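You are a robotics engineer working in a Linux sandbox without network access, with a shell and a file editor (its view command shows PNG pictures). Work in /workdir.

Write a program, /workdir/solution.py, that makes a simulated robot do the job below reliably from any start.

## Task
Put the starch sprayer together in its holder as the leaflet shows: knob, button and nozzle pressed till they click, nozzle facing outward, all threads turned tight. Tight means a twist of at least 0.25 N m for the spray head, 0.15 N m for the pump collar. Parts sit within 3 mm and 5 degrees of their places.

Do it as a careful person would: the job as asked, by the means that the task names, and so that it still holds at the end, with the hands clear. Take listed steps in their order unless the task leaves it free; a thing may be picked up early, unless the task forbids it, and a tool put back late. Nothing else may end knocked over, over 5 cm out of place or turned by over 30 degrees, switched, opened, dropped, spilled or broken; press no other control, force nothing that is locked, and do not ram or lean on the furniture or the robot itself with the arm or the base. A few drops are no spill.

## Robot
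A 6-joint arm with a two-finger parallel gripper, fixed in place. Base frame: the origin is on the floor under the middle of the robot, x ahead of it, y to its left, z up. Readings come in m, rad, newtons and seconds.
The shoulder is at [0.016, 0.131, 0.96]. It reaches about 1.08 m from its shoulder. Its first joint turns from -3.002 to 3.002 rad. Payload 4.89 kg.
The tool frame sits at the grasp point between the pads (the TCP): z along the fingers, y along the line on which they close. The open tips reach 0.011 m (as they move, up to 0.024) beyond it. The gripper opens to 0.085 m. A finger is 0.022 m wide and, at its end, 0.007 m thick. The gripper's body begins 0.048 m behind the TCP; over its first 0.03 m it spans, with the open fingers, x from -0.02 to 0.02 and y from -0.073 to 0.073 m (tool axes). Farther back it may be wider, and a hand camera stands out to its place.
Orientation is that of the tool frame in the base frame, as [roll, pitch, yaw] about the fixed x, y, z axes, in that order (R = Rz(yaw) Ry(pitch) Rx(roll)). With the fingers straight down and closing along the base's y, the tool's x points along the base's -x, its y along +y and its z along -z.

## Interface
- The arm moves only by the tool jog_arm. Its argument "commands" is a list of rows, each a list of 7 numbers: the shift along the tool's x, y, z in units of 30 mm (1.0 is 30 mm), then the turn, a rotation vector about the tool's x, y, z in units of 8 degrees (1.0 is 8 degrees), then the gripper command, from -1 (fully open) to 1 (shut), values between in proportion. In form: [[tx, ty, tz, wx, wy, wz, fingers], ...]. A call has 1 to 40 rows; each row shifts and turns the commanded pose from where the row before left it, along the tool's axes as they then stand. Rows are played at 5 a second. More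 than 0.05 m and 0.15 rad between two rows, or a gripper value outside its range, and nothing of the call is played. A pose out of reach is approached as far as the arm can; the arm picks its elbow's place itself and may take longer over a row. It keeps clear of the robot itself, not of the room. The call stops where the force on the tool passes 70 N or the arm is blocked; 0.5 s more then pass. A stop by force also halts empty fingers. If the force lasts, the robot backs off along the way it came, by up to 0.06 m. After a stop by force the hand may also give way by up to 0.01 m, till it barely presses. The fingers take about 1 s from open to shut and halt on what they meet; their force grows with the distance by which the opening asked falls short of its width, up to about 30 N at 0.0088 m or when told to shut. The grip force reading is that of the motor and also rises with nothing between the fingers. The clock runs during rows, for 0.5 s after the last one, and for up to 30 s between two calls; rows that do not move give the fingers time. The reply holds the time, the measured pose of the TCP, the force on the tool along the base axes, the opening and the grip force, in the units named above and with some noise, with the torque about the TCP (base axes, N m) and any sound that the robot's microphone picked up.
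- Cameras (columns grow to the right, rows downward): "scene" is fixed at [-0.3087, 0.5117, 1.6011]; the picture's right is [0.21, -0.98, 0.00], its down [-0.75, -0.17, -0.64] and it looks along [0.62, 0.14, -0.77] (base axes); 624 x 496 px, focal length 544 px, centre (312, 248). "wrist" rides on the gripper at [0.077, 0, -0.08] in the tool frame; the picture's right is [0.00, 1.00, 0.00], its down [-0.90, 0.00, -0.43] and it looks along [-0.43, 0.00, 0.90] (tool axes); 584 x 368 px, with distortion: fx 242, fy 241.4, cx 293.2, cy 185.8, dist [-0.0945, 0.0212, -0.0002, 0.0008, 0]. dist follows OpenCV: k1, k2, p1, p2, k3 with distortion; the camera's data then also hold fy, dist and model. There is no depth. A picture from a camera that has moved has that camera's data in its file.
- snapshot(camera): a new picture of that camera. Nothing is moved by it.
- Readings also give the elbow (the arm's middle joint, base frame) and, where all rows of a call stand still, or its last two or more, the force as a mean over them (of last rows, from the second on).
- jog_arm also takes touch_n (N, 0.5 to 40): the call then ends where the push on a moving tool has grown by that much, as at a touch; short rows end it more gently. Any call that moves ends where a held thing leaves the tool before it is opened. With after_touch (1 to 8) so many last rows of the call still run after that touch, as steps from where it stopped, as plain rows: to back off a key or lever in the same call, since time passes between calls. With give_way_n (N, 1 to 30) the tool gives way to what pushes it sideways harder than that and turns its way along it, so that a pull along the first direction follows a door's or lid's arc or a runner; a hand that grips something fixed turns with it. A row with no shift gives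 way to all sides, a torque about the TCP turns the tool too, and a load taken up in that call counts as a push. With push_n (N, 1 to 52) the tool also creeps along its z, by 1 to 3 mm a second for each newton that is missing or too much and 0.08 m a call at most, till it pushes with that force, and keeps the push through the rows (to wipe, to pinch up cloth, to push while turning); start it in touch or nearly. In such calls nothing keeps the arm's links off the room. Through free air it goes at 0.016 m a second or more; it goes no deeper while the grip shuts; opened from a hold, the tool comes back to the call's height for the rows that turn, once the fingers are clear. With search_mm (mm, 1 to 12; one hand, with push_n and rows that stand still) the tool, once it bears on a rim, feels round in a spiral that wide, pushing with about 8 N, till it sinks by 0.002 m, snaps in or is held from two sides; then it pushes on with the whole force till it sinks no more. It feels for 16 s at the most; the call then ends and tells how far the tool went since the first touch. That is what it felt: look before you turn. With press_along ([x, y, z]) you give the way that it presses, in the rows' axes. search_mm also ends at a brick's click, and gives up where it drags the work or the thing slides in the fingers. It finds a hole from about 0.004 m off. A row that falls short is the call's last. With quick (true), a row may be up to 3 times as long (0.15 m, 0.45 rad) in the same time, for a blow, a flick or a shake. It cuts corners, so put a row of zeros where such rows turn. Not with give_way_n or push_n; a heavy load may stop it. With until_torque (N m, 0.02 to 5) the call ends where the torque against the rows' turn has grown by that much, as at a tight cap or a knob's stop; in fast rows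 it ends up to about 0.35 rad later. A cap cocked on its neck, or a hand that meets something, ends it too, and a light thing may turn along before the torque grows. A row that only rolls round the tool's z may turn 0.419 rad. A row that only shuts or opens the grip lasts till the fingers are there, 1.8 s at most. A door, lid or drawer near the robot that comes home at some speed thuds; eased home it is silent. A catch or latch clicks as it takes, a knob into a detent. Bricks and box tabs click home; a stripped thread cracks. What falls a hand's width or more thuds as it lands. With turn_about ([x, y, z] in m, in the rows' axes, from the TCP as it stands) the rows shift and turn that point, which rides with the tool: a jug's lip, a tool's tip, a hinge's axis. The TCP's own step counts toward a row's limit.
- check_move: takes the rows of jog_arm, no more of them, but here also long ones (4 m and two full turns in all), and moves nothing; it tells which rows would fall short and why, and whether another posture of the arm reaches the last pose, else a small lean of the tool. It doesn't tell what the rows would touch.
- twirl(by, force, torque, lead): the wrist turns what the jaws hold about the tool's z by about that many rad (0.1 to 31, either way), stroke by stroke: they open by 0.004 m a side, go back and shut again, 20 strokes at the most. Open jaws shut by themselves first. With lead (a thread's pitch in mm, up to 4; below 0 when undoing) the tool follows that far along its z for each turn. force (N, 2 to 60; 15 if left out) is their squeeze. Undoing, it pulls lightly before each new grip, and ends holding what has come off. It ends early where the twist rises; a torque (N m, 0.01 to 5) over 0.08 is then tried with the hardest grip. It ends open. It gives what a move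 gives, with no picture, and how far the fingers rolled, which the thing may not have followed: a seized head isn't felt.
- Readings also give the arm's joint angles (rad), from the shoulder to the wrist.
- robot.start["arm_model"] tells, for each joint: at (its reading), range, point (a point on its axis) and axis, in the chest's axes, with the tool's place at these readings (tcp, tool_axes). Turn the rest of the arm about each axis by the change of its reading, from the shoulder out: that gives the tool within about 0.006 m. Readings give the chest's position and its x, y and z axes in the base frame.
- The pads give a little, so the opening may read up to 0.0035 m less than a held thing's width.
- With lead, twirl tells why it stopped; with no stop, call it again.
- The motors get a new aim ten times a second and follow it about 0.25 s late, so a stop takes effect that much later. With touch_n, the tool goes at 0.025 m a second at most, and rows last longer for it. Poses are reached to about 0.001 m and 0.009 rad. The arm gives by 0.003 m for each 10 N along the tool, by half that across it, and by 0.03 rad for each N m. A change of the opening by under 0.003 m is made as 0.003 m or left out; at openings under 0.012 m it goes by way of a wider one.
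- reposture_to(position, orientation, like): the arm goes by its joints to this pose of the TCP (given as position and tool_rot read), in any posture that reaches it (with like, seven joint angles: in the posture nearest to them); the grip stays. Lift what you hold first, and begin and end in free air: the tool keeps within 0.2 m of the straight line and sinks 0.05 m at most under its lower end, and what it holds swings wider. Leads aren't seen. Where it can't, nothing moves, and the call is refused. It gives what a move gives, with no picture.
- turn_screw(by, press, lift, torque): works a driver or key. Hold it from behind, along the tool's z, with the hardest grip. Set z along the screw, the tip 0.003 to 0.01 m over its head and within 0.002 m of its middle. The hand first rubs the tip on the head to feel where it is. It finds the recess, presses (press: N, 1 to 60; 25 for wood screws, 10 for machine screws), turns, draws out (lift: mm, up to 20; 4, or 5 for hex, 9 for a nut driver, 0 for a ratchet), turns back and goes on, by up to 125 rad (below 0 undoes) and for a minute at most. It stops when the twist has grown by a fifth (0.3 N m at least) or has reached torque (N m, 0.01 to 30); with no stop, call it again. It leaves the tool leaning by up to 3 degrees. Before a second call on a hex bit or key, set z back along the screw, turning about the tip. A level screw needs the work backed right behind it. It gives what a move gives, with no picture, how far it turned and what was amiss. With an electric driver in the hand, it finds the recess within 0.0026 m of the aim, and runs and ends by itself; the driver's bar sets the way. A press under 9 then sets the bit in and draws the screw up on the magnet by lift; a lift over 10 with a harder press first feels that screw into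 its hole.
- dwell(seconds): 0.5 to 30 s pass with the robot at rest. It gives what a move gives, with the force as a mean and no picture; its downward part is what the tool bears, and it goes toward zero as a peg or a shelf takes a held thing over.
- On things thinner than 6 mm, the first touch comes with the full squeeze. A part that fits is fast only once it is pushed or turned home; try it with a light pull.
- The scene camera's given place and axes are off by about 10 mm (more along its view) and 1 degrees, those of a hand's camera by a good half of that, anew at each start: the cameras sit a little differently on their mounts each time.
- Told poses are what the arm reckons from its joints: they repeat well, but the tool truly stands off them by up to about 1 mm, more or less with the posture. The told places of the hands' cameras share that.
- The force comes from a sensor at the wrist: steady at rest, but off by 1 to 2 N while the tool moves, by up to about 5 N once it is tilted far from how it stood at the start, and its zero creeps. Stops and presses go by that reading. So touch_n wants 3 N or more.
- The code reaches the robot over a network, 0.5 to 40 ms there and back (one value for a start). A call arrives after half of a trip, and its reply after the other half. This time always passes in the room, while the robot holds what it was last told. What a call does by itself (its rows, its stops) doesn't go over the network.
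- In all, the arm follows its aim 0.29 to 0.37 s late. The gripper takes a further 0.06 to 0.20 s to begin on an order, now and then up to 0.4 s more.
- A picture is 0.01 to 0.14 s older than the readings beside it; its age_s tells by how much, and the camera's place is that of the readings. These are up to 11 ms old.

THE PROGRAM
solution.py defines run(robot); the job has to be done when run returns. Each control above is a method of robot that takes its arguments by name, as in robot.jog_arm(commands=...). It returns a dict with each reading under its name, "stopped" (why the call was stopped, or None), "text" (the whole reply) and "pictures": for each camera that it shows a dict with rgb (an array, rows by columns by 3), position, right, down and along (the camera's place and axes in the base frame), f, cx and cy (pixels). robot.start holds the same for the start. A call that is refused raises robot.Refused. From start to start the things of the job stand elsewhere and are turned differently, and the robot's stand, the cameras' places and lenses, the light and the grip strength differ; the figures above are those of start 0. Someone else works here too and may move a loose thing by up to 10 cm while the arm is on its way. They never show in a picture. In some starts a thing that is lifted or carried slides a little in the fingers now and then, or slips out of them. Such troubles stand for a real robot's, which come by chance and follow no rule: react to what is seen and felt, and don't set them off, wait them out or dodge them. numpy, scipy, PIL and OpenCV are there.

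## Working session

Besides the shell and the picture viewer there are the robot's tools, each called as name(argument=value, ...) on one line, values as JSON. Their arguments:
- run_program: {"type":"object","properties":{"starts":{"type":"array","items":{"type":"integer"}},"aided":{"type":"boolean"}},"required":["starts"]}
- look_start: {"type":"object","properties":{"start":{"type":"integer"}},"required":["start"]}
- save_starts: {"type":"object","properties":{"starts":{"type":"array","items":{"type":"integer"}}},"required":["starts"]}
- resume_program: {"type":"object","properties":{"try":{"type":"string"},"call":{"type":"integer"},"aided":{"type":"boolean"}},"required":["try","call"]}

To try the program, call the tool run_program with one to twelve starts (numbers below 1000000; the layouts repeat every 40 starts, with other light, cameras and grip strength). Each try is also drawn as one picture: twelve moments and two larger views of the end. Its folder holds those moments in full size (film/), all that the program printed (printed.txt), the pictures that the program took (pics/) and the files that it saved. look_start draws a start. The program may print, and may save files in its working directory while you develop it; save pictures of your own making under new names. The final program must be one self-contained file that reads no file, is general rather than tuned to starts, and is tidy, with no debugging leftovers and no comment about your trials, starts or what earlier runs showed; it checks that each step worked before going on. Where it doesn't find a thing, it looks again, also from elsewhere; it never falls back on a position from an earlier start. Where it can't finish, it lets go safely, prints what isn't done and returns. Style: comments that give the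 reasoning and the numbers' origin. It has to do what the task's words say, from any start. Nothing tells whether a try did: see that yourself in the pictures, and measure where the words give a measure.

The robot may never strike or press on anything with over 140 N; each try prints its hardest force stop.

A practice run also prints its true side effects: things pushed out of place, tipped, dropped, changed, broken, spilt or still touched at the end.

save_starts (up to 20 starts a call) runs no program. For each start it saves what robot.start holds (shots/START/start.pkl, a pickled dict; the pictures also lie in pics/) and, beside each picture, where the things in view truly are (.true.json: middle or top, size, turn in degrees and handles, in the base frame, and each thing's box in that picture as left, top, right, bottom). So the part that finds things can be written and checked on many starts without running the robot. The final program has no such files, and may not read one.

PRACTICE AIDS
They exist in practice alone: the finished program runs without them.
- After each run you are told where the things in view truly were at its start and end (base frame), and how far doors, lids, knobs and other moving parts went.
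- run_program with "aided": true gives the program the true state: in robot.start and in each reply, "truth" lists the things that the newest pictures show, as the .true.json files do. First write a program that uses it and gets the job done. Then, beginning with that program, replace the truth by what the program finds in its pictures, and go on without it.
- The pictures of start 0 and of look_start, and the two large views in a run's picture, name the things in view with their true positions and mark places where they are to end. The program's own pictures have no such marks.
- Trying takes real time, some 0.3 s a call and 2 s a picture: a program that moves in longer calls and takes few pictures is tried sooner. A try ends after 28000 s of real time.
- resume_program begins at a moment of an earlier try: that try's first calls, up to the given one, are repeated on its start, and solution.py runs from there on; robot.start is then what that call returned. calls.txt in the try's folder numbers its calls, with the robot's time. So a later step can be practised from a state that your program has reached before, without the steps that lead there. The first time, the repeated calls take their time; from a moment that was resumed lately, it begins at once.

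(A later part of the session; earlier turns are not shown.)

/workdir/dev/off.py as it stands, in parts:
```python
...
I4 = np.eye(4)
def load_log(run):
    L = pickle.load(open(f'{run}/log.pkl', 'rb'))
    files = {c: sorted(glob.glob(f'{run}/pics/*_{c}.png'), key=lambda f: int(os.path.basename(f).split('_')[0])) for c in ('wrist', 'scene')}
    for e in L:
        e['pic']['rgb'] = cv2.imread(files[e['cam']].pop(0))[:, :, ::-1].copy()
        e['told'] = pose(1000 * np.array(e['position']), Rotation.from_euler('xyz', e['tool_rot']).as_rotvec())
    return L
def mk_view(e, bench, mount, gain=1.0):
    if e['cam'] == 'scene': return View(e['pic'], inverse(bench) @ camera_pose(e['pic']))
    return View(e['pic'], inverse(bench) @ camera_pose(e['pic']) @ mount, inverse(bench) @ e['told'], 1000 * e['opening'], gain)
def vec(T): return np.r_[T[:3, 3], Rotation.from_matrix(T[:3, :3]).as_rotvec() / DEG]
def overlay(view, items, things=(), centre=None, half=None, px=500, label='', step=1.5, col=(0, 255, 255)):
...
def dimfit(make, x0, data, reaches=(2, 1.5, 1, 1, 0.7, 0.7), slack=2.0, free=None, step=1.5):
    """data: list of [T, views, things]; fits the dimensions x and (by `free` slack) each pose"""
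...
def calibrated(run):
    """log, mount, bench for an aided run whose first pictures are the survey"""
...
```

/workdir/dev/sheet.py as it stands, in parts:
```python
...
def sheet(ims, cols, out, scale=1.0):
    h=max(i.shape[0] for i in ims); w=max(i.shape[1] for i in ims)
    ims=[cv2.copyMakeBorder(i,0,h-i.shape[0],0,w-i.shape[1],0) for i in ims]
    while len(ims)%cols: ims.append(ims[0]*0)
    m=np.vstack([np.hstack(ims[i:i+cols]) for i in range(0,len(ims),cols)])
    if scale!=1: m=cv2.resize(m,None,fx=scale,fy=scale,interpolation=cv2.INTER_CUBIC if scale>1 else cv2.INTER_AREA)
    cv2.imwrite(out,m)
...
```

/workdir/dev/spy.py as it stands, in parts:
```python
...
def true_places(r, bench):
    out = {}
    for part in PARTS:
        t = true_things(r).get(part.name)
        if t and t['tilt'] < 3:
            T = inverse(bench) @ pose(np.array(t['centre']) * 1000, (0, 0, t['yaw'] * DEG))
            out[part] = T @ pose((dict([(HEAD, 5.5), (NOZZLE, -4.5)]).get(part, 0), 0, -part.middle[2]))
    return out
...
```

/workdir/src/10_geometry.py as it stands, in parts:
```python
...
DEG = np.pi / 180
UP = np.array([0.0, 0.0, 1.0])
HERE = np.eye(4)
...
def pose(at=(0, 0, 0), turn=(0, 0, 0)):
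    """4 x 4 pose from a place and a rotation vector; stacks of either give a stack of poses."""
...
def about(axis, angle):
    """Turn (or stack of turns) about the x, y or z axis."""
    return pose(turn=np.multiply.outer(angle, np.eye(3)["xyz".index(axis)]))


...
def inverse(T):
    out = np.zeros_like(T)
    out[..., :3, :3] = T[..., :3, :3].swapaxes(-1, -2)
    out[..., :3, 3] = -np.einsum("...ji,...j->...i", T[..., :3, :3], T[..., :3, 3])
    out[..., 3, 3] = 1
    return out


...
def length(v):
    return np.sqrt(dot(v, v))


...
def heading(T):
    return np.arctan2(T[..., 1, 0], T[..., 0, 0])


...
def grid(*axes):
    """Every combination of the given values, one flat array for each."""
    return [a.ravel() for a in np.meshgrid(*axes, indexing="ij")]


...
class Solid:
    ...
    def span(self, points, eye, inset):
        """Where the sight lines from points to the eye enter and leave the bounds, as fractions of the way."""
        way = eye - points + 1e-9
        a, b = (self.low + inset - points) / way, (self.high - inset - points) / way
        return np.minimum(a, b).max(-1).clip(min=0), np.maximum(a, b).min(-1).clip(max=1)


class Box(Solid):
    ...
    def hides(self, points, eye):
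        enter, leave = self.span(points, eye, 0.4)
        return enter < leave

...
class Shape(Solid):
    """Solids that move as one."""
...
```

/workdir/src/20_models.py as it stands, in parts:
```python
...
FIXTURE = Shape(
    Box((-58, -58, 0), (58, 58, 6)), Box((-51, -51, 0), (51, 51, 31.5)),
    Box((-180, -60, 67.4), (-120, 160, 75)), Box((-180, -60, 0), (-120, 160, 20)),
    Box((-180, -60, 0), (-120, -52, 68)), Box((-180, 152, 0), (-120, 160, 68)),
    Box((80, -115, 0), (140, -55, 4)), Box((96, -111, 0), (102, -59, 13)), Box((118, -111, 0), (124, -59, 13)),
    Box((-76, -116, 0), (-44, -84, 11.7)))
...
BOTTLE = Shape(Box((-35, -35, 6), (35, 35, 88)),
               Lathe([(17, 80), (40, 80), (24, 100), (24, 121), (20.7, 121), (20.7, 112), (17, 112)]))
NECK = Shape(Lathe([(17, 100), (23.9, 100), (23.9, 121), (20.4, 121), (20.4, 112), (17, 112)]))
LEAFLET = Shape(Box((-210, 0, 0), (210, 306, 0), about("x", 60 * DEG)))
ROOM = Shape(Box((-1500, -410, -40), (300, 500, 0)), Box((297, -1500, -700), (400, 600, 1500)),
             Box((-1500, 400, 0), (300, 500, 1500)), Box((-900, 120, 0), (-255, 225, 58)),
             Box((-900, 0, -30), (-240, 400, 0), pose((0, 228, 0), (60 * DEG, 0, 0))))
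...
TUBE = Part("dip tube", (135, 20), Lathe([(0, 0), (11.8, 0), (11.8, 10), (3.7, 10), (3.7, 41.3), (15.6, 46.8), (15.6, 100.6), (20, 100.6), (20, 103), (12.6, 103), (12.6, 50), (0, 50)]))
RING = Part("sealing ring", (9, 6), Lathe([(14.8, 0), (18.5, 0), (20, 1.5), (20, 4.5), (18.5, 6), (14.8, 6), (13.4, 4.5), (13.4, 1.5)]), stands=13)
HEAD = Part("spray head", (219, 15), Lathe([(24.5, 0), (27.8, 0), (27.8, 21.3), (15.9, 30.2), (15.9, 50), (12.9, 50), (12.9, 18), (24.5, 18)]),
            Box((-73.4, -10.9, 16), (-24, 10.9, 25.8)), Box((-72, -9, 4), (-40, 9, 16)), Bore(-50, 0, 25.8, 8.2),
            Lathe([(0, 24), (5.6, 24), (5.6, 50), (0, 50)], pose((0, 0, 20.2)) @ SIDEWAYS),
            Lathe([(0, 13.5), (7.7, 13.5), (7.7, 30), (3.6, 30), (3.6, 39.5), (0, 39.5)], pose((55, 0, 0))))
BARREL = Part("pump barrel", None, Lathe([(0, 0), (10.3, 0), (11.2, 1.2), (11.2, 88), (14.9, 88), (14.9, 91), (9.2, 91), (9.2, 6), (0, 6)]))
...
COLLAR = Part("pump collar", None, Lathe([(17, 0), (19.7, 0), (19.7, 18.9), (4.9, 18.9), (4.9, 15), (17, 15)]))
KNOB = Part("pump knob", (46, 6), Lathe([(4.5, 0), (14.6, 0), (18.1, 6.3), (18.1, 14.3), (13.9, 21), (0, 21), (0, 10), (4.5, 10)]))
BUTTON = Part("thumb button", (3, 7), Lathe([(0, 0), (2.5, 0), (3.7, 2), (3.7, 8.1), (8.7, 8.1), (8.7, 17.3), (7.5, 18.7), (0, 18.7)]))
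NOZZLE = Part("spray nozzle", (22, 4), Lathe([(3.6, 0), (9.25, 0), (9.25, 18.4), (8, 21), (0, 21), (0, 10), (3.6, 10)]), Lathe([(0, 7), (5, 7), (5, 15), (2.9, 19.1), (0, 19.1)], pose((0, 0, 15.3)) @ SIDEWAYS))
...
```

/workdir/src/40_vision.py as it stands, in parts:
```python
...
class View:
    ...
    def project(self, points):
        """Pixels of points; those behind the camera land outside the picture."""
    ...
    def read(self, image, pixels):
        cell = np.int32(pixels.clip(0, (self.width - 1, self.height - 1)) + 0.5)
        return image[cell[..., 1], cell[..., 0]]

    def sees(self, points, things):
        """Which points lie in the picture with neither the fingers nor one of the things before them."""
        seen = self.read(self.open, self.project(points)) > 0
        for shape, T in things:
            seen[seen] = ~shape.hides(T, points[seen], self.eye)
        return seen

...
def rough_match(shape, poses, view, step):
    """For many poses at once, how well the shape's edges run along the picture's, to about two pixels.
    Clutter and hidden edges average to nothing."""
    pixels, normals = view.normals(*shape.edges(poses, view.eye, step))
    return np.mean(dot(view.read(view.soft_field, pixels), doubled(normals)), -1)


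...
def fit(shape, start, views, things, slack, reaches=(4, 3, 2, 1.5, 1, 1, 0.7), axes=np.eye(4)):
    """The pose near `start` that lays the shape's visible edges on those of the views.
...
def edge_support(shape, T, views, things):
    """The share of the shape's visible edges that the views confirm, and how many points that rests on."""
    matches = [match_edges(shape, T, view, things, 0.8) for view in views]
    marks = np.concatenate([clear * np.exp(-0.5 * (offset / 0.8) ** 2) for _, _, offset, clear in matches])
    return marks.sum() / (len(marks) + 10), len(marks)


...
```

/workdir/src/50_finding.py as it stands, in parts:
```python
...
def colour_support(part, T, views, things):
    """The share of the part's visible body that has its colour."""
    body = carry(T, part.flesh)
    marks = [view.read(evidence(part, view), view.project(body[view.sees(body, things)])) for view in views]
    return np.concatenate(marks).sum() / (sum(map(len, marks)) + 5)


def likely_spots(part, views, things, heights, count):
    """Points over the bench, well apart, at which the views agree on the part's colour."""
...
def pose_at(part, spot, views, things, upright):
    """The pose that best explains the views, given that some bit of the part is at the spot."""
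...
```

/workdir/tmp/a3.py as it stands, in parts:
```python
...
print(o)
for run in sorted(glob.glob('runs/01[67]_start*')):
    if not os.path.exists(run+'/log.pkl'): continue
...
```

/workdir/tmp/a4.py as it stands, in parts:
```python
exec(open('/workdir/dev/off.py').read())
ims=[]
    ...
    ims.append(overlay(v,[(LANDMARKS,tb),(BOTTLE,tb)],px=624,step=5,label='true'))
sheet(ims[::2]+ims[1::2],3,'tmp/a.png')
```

```bash
cd /workdir; cat >> dev/off.py <<'E'
def survey_views(run, tag='survey'):
    L, mount, bench = calibrated(run); W = [e for e in L if e['tag'] == tag]
    V = [mk_view(e, bench, mount) for e in W]; g = white_balance(V)
    P = {}
    for e in L[:12]: P.update(true_places(e, bench))
    return [mk_view(e, bench, mount, g) for e in W], P, (L, mount, bench, g)
E
cat >> src/50_finding.py <<'E'


def white_balance(views):
    """Gains that make the grey table read 128 in each channel."""
    table = np.column_stack(grid(np.arange(-250, 280, 15.0), np.arange(-380, 180, 15.0), [0]))
    things = [(FIXTURE, HERE), (BOTTLE, HERE)]
    return 128 / np.median(np.vstack([v.read(v.rgb, v.project(table[v.sees(table, things)])) for v in views]), 0)


def find_leaflet(views, things):
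    """The leaflet leans at the back of the bench, a little differently each time."""
    x, y, turn = grid(np.arange(-40, 90, 4.0), np.arange(170, 260, 3.0), np.arange(-5, 5.1, 1) * DEG)
    poses = pose(np.column_stack([x, y, 0 * x]), np.outer(turn, UP))
    T = poses[np.argmax(sum(rough_match(LEAFLET, poses, view, 30) for view in views))]
    return fit(LEAFLET, T, views, things, (10, 10, 0.01, 1, 0.01, 2), (2, 1.5, 1, 1))
E
cat > tmp/a5.py <<'E'
exec(open('/workdir/dev/off.py').read())
ims=[]
for run in sorted(glob.glob('runs/01[67]_start*')):
    if not os.path.exists(run+'/log.pkl'): continue
    V,P,_=survey_views(run); th=[(FIXTURE,I4),(BOTTLE,I4)]
    t=time.time(); T=find_leaflet(V,th); print(run, vec(T), np.round(edge_support(LEAFLET,T,V,th),2), '%.1f'%(time.time()-t))
    ims.append(overlay(V[1],[(LEAFLET,T)],th,px=584,step=8)[150:]); ims.append(overlay(V[-4],[(LEAFLET,T)],th,px=584,step=8))
sheet(ims[1:12:2],3,'tmp/a.png')
E
python tmp/a5.py
```

```text
runs/016_start45 [ 20.38 222.14   5.73  -4.04  -0.    -0.01] [   0.78 1098.  ] 1.4
runs/016_start50 [ 20.14 223.92   1.56  -1.15  -0.     0.41] [   0.59 1054.  ] 1.4
runs/016_start53 [ 21.02 182.01   1.41  -1.04  -0.02  -2.26] [   0.52 1012.  ] 1.3
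runs/016_start54 [ 20.17 221.95   5.52  -3.91   0.    -0.02] [   0.84 1052.  ] 1.2
runs/016_start56 [  3.42 211.56   1.91  -1.4    0.     0.3 ] [  0.6 994. ] 1.2
runs/016_start65 [ 19.33 222.25   5.35  -3.79   0.    -0.04] [   0.8 1056. ] 1.3
runs/016_start68 [ 20.64 226.29   1.37  -1.01  -0.01  -1.13] [   0.61 1052.  ] 1.3
runs/016_start78 [ 20.66 224.06   0.05  -0.04  -0.     0.08] [   0.69 1036.  ] 1.2
runs/017_start40 [ -3.74 205.19   5.53  -3.92   0.07   1.69] [   0.78 1014.  ] 1.3
runs/017_start47 [ 57.79 210.72   2.4   -1.75   0.03   2.19] [   0.62 1128.  ] 1.4
runs/017_start55 [-18.23 188.53   4.97  -3.55  -0.15  -5.75] [   0.81 1272.  ] 1.5
```

View /workdir/tmp/a.png

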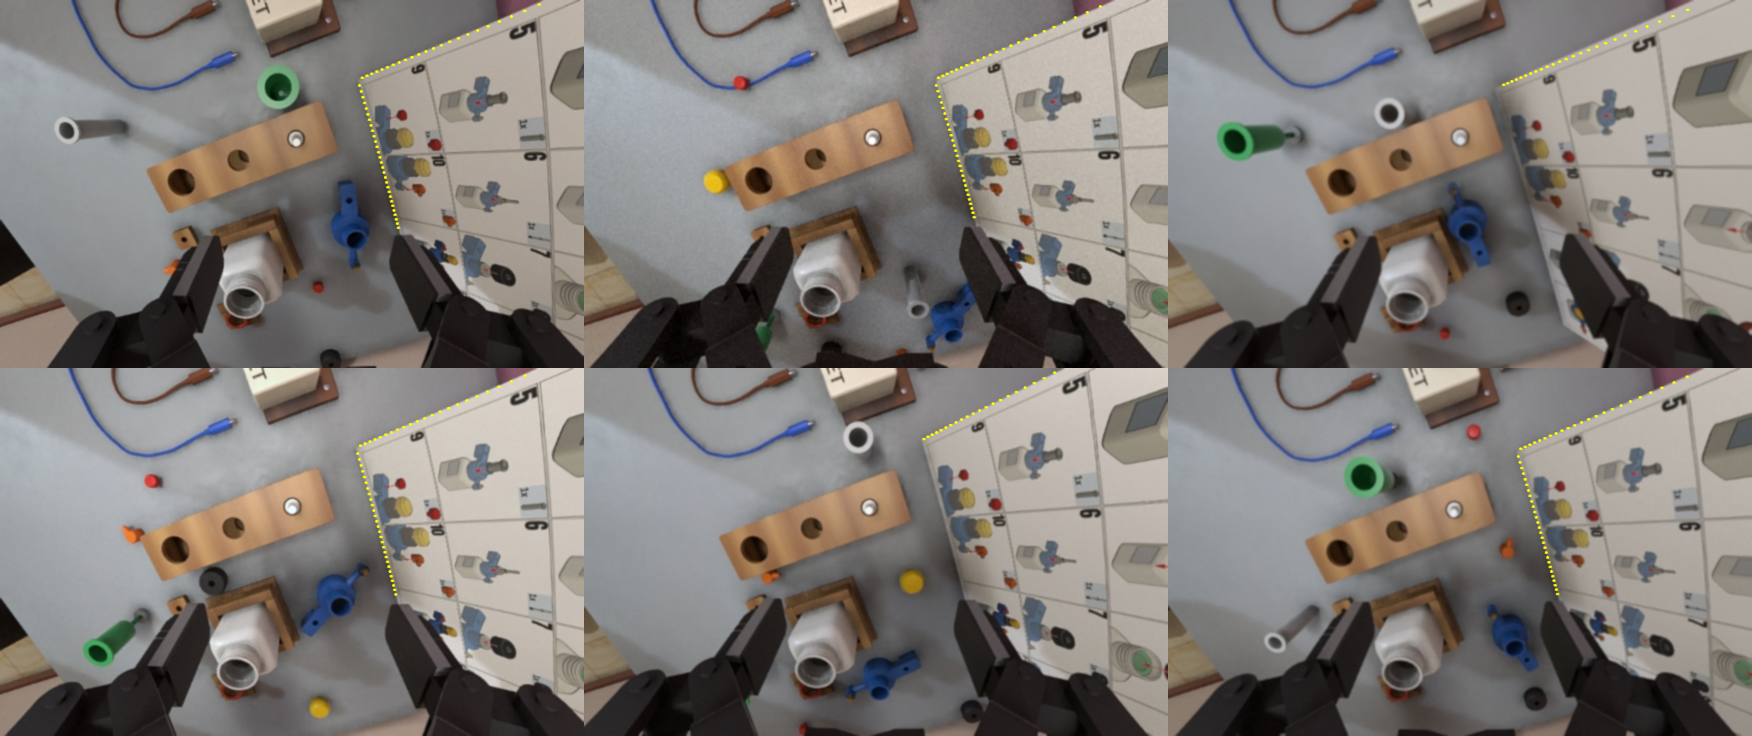

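```bash
cd /workdir; cat > tmp/a6.py <<'E'
exec(open('/workdir/dev/off.py').read())
th=[(FIXTURE,I4),(BOTTLE,I4)]
mk=lambda w,a,z0,h: Shape(Box((-w,z0,-0.01),(w,h,0),about('x',a*DEG)))
for run in ['016_start45','016_start54','016_start65','017_start40','017_start55']:
    V,P,_=survey_views('runs/'+run); T=find_leaflet(V,th)
    T=fit(LEAFLET,T,V,th,(10,10,10,10,1,2),(2,1.5,1,1,1,1,1,1))
    print(run,vec(T),np.round(edge_support(LEAFLET,T,V,th),2))
    T0=pose((T[0,3],T[1,3]-T[2,3]/np.tan(55*DEG),0),(0,0,heading(T)))
    data=[[T0,V,th]]
    x=dimfit(mk,[210,60+vec(T)[3],T[2,3]/np.sin(55*DEG),306],data,reaches=(2,1.5,1,1,1,1),slack=10,free=[10,10,1e-3,1e-3,1e-3,2],step=5)
    print('   ',x,vec(data[0][0]),np.round(edge_support(mk(*x),data[0][0],V,th),2))
E
python tmp/a6.py
```

```text
016_start45 [ 19.89 222.     5.99   0.48  -0.03  -0.  ] [   0.91 1098.  ]
    [210.16  60.21   6.86 306.  ] [ 19.94 218.63  -0.    -0.     0.     0.02] [   0.91 1098.  ]
016_start54 [ 20.11 221.93   5.58   0.55   0.13   0.07] [   0.95 1058.  ]
    [210.12  60.22   6.37 306.  ] [ 20.19 218.82  -0.    -0.     0.    -0.01] [   0.95 1058.  ]
016_start65 [ 19.88 222.38   5.33   0.97   0.01  -0.1 ] [  0.93 970.  ]
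    [210.37  60.09   6.18 306.  ] [ 20.13 219.22  -0.     0.     0.    -0.06] [   0.94 1009.  ]
017_start40 [ -4.35 204.92   5.84   0.63   0.04   1.66] [   0.92 1016.  ]
    [210.12  60.44   6.64 306.  ] [ -4.24 201.7   -0.    -0.     0.     1.64] [   0.92 1010.  ]
017_start55 [-18.93 187.72   5.89   0.17   0.13  -5.25] [  0.95 968.  ]
    [210.21  60.08   6.3  306.  ] [-19.28 185.04  -0.     0.     0.    -5.39] [  0.94 964.  ]
```

```bash
cd /workdir; python - <<'E'
s=open('/workdir/src/10_geometry.py').read()
s=s.replace("enter, leave = self.span(points, eye, 0.4)","enter, leave = self.span(points, eye, np.minimum(0.4, self.high - self.middle))")
open('/workdir/src/10_geometry.py','w').write(s)
s=open('/workdir/src/20_models.py').read()
s=s.replace("Box((-210, 0, 0), (210, 306, 0), about","Box((-210, 6.4, -1), (210, 306, 0), about")
open('/workdir/src/20_models.py','w').write(s)
s=open('/workdir/src/50_finding.py').read()
s=s.replace("grid(np.arange(-40, 90, 4.0), np.arange(170, 260, 3.0), np.arange(-5, 5.1, 1) * DEG)","grid(np.arange(-60, 100, 5.0), np.arange(150, 260, 4.0), np.arange(-9, 9.1, 1) * DEG)")
s=s.replace("(10, 10, 0.01, 1, 0.01, 2), (2, 1.5, 1, 1))","(10, 10, 0.01, 0.01, 0.01, 2), (3, 2, 1.5, 1))")
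open('/workdir/src/50_finding.py','w').write(s)
E
python tmp/a5.py
cat > tmp/a7.py <<'E'
exec(open('/workdir/dev/off.py').read())
for run in sorted(glob.glob('runs/01[67]_start*')):
    if not os.path.exists(run+'/log.pkl'): continue
    V,P,_=survey_views(run); th=[(FIXTURE,I4),(BOTTLE,I4),(ROOM,I4)]; th.append((LEAFLET,find_leaflet(V,th[:2])))
    print(run)
    for part in (TUBE,HEAD,KNOB,RING,COLLAR,NOZZLE,BUTTON,BARREL):
        t=time.time(); o=[]
        S=likely_spots(part,V,th,[part.stands+part.high[2]*0.8],3 if part.hue else 6)
        for sp in S:
            T=pose_at(part,sp,V,th,True); T=fit(part,T,V,th,(3,3,.01,.01,.01,10),(2,1.5,1))
            e=vec(inverse(P[part])@T) if part in P else np.zeros(6)
            o.append((edge_support(part,T,V,th)[0],colour_support(part,T,V,th),length(e[:2]),e[5],T))
        best=max(o,key=lambda c:c[0]*c[1]); th.append((part,best[4]))
        print('  %-13s'%part.name,'%.1fs'%(time.time()-t),' | '.join('%.2f %.2f %.1f'%c[:3]+(' %.0f'%c[3] if part in(HEAD,NOZZLE) else '') for c in o), 'BAD' if best[2]>2 else '')
E
python tmp/a7.py > tmp/o.txt; grep -c . tmp/o.txt; head -36 tmp/o.txt; grep BAD tmp/o.txt
```

```text
runs/016_start45 [ 20.13 218.99   0.    -0.    -0.    -0.04] [   0.87 1002.  ] 2.2
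runs/016_start50 [ 20.22 218.54  -0.     0.    -0.    -0.1 ] [  0.89 958.  ] 2.1
runs/016_start53 [ 21.63 176.73   0.    -0.    -0.    -0.7 ] [   0.85 1085.  ] 1.9
runs/016_start54 [ 20.16 218.58   0.    -0.     0.    -0.06] [  0.93 963.  ] 2.0
runs/016_start56 [  3.21 206.33   0.    -0.    -0.    -0.61] [  0.9 960. ] 2.1
runs/016_start65 [ 19.98 218.68   0.    -0.    -0.    -0.15] [  0.91 962.  ] 2.2
runs/016_start68 [ 20.51 219.45   0.    -0.    -0.    -0.06] [  0.84 943.  ] 2.4
runs/016_start78 [ 20.26 219.21   0.    -0.    -0.     0.03] [   0.91 1013.  ] 2.0
runs/017_start40 [ -4.11 201.83   0.    -0.     0.     1.61] [  0.88 982.  ] 2.1
runs/017_start47 [ 56.44 204.87   0.    -0.     0.     2.83] [   0.89 1018.  ] 2.3
runs/017_start55 [-19.19 184.73   0.    -0.     0.    -5.42] [   0.93 1101.  ] 2.1
99
runs/016_start45
  dip tube      0.7s 0.71 0.59 0.9 | 0.71 0.60 0.8 | 0.71 0.60 0.9 
  spray head    1.2s 0.69 0.89 0.4 -0 | 0.69 0.89 0.4 -0 | 0.69 0.89 0.4 -0 
  pump knob     0.5s 0.73 0.92 0.6 | 0.74 0.93 0.6 | 0.23 0.64 602.2 
  sealing ring  0.9s 0.68 0.89 0.5 | 0.68 0.90 0.5 | 0.68 0.89 0.5 
  pump collar   1.1s 0.65 0.95 0.6 | 0.65 0.94 0.6 | 0.65 0.95 0.6 | 0.29 0.49 484.6 | 0.65 0.94 0.6 | 0.26 0.07 653.9 
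  spray nozzle  0.7s 0.84 0.88 0.3 0 | 0.25 0.52 383.1 32 | 0.41 0.49 143.5 -49 
  thumb button  0.6s 0.86 0.96 0.3 | 0.39 0.22 155.7 | 0.20 0.21 145.1 
  pump barrel   1.1s 0.10 0.13 405.0 | 0.73 0.82 0.3 | 0.28 0.63 598.6 | 0.24 0.52 243.4 | 0.20 0.61 283.3 | 0.11 0.16 518.3 
runs/016_start50
  dip tube      0.7s 0.73 0.61 1.2 | 0.73 0.62 1.2 | 0.72 0.59 1.2 
  spray head    1.0s 0.66 0.91 0.9 0 | 0.66 0.91 0.9 0 | 0.66 0.91 0.9 0 
  pump knob     0.4s 0.72 0.92 1.2 | 0.23 0.62 342.0 | 0.22 0.62 341.6 
  sealing ring  0.9s 0.67 0.88 1.4 | 0.67 0.88 1.4 | 0.20 0.17 392.6 
  pump collar   1.1s 0.70 0.86 1.5 | 0.70 0.86 1.4 | 0.38 0.25 272.4 | 0.27 0.14 253.6 | 0.39 0.43 235.7 | 0.28 0.25 235.5 
  spray nozzle  0.7s 0.73 0.94 1.8 0 | 0.54 0.00 531.5 -137 | 0.57 0.00 549.3 83 
  thumb button  0.6s 0.77 0.91 1.3 | 0.41 0.21 407.2 | 0.38 0.17 395.5 
  pump barrel   1.3s 0.30 0.45 136.3 | 0.66 0.76 1.9 | 0.33 0.64 206.0 | 0.17 0.38 210.4 | 0.23 0.51 90.6 | 0.33 0.65 205.5 
runs/016_start53
  dip tube      0.7s 0.64 0.57 0.2 | 0.64 0.54 0.2 | 0.63 0.54 0.2 
  spray head    1.2s 0.59 0.81 0.6 0 | 0.59 0.81 0.6 0 | 0.58 0.81 0.6 0 
  pump knob     0.6s 0.67 0.93 0.6 | 0.67 0.93 0.7 | 0.31 0.57 582.0 
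  sealing ring  0.9s 0.65 0.89 0.9 | 0.64 0.89 0.9 | 0.65 0.89 0.9 
  pump collar   1.4s 0.57 0.87 2.1 | 0.57 0.86 2.1 | 0.14 0.24 223.5 | 0.23 0.22 177.7 | 0.26 0.31 123.8 | 0.08 0.46 148.7 BAD
  spray nozzle  0.8s 0.78 0.86 1.0 0 | 0.19 0.49 371.8 93 | 0.32 0.46 140.2 -37 
  thumb button  0.7s 0.78 0.96 0.1 | 0.30 0.16 63.5 | 0.23 0.21 79.6 
  pump barrel   1.4s 0.62 0.68 0.8 | 0.62 0.68 0.8 | 0.22 0.33 178.1 | 0.22 0.00 178.3 | 0.15 0.22 258.8 | 0.17 0.42 449.2 
runs/016_start54
  dip tube      0.7s 0.74 0.59 0.7 | 0.73 0.60 0.7 | 0.74 0.60 0.7 
  spray head    1.3s 0.65 0.87 0.8 -0 | 0.65 0.87 0.8 -0 | 0.65 0.87 0.8 -0 
  pump knob     0.6s 0.72 0.94 0.9 | 0.72 0.94 0.9 | 0.32 0.61 672.3 
  sealing ring  1.0s 0.68 0.90 0.5 | 0.68 0.91 0.5 | 0.68 0.90 0.5 
  pump collar   1.4s 0.72 0.47 0.4 | 0.35 0.25 163.9 | 0.25 0.05 189.5 | 0.72 0.46 0.3 | 0.72 0.47 0.3 | 0.18 0.18 157.5 
  spray nozzle  0.7s 0.82 0.87 0.3 -1 | 0.43 0.61 249.8 -133 | 0.33 0.36 321.3 -33 
  thumb button  0.6s 0.85 0.93 0.6 | 0.31 0.24 371.4 | 0.28 0.17 354.0 
  pump barrel   1.2s 0.71 0.66 0.4 | 0.11 0.12 219.0 | 0.28 0.63 421.9 | 0.25 0.39 105.6 | 0.21 0.47 134.6 | 0.09 0.11 217.7 
  pump collar   1.4s 0.57 0.87 2.1 | 0.57 0.86 2.1 | 0.14 0.24 223.5 | 0.23 0.22 177.7 | 0.26 0.31 123.8 | 0.08 0.46 148.7 BAD
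```

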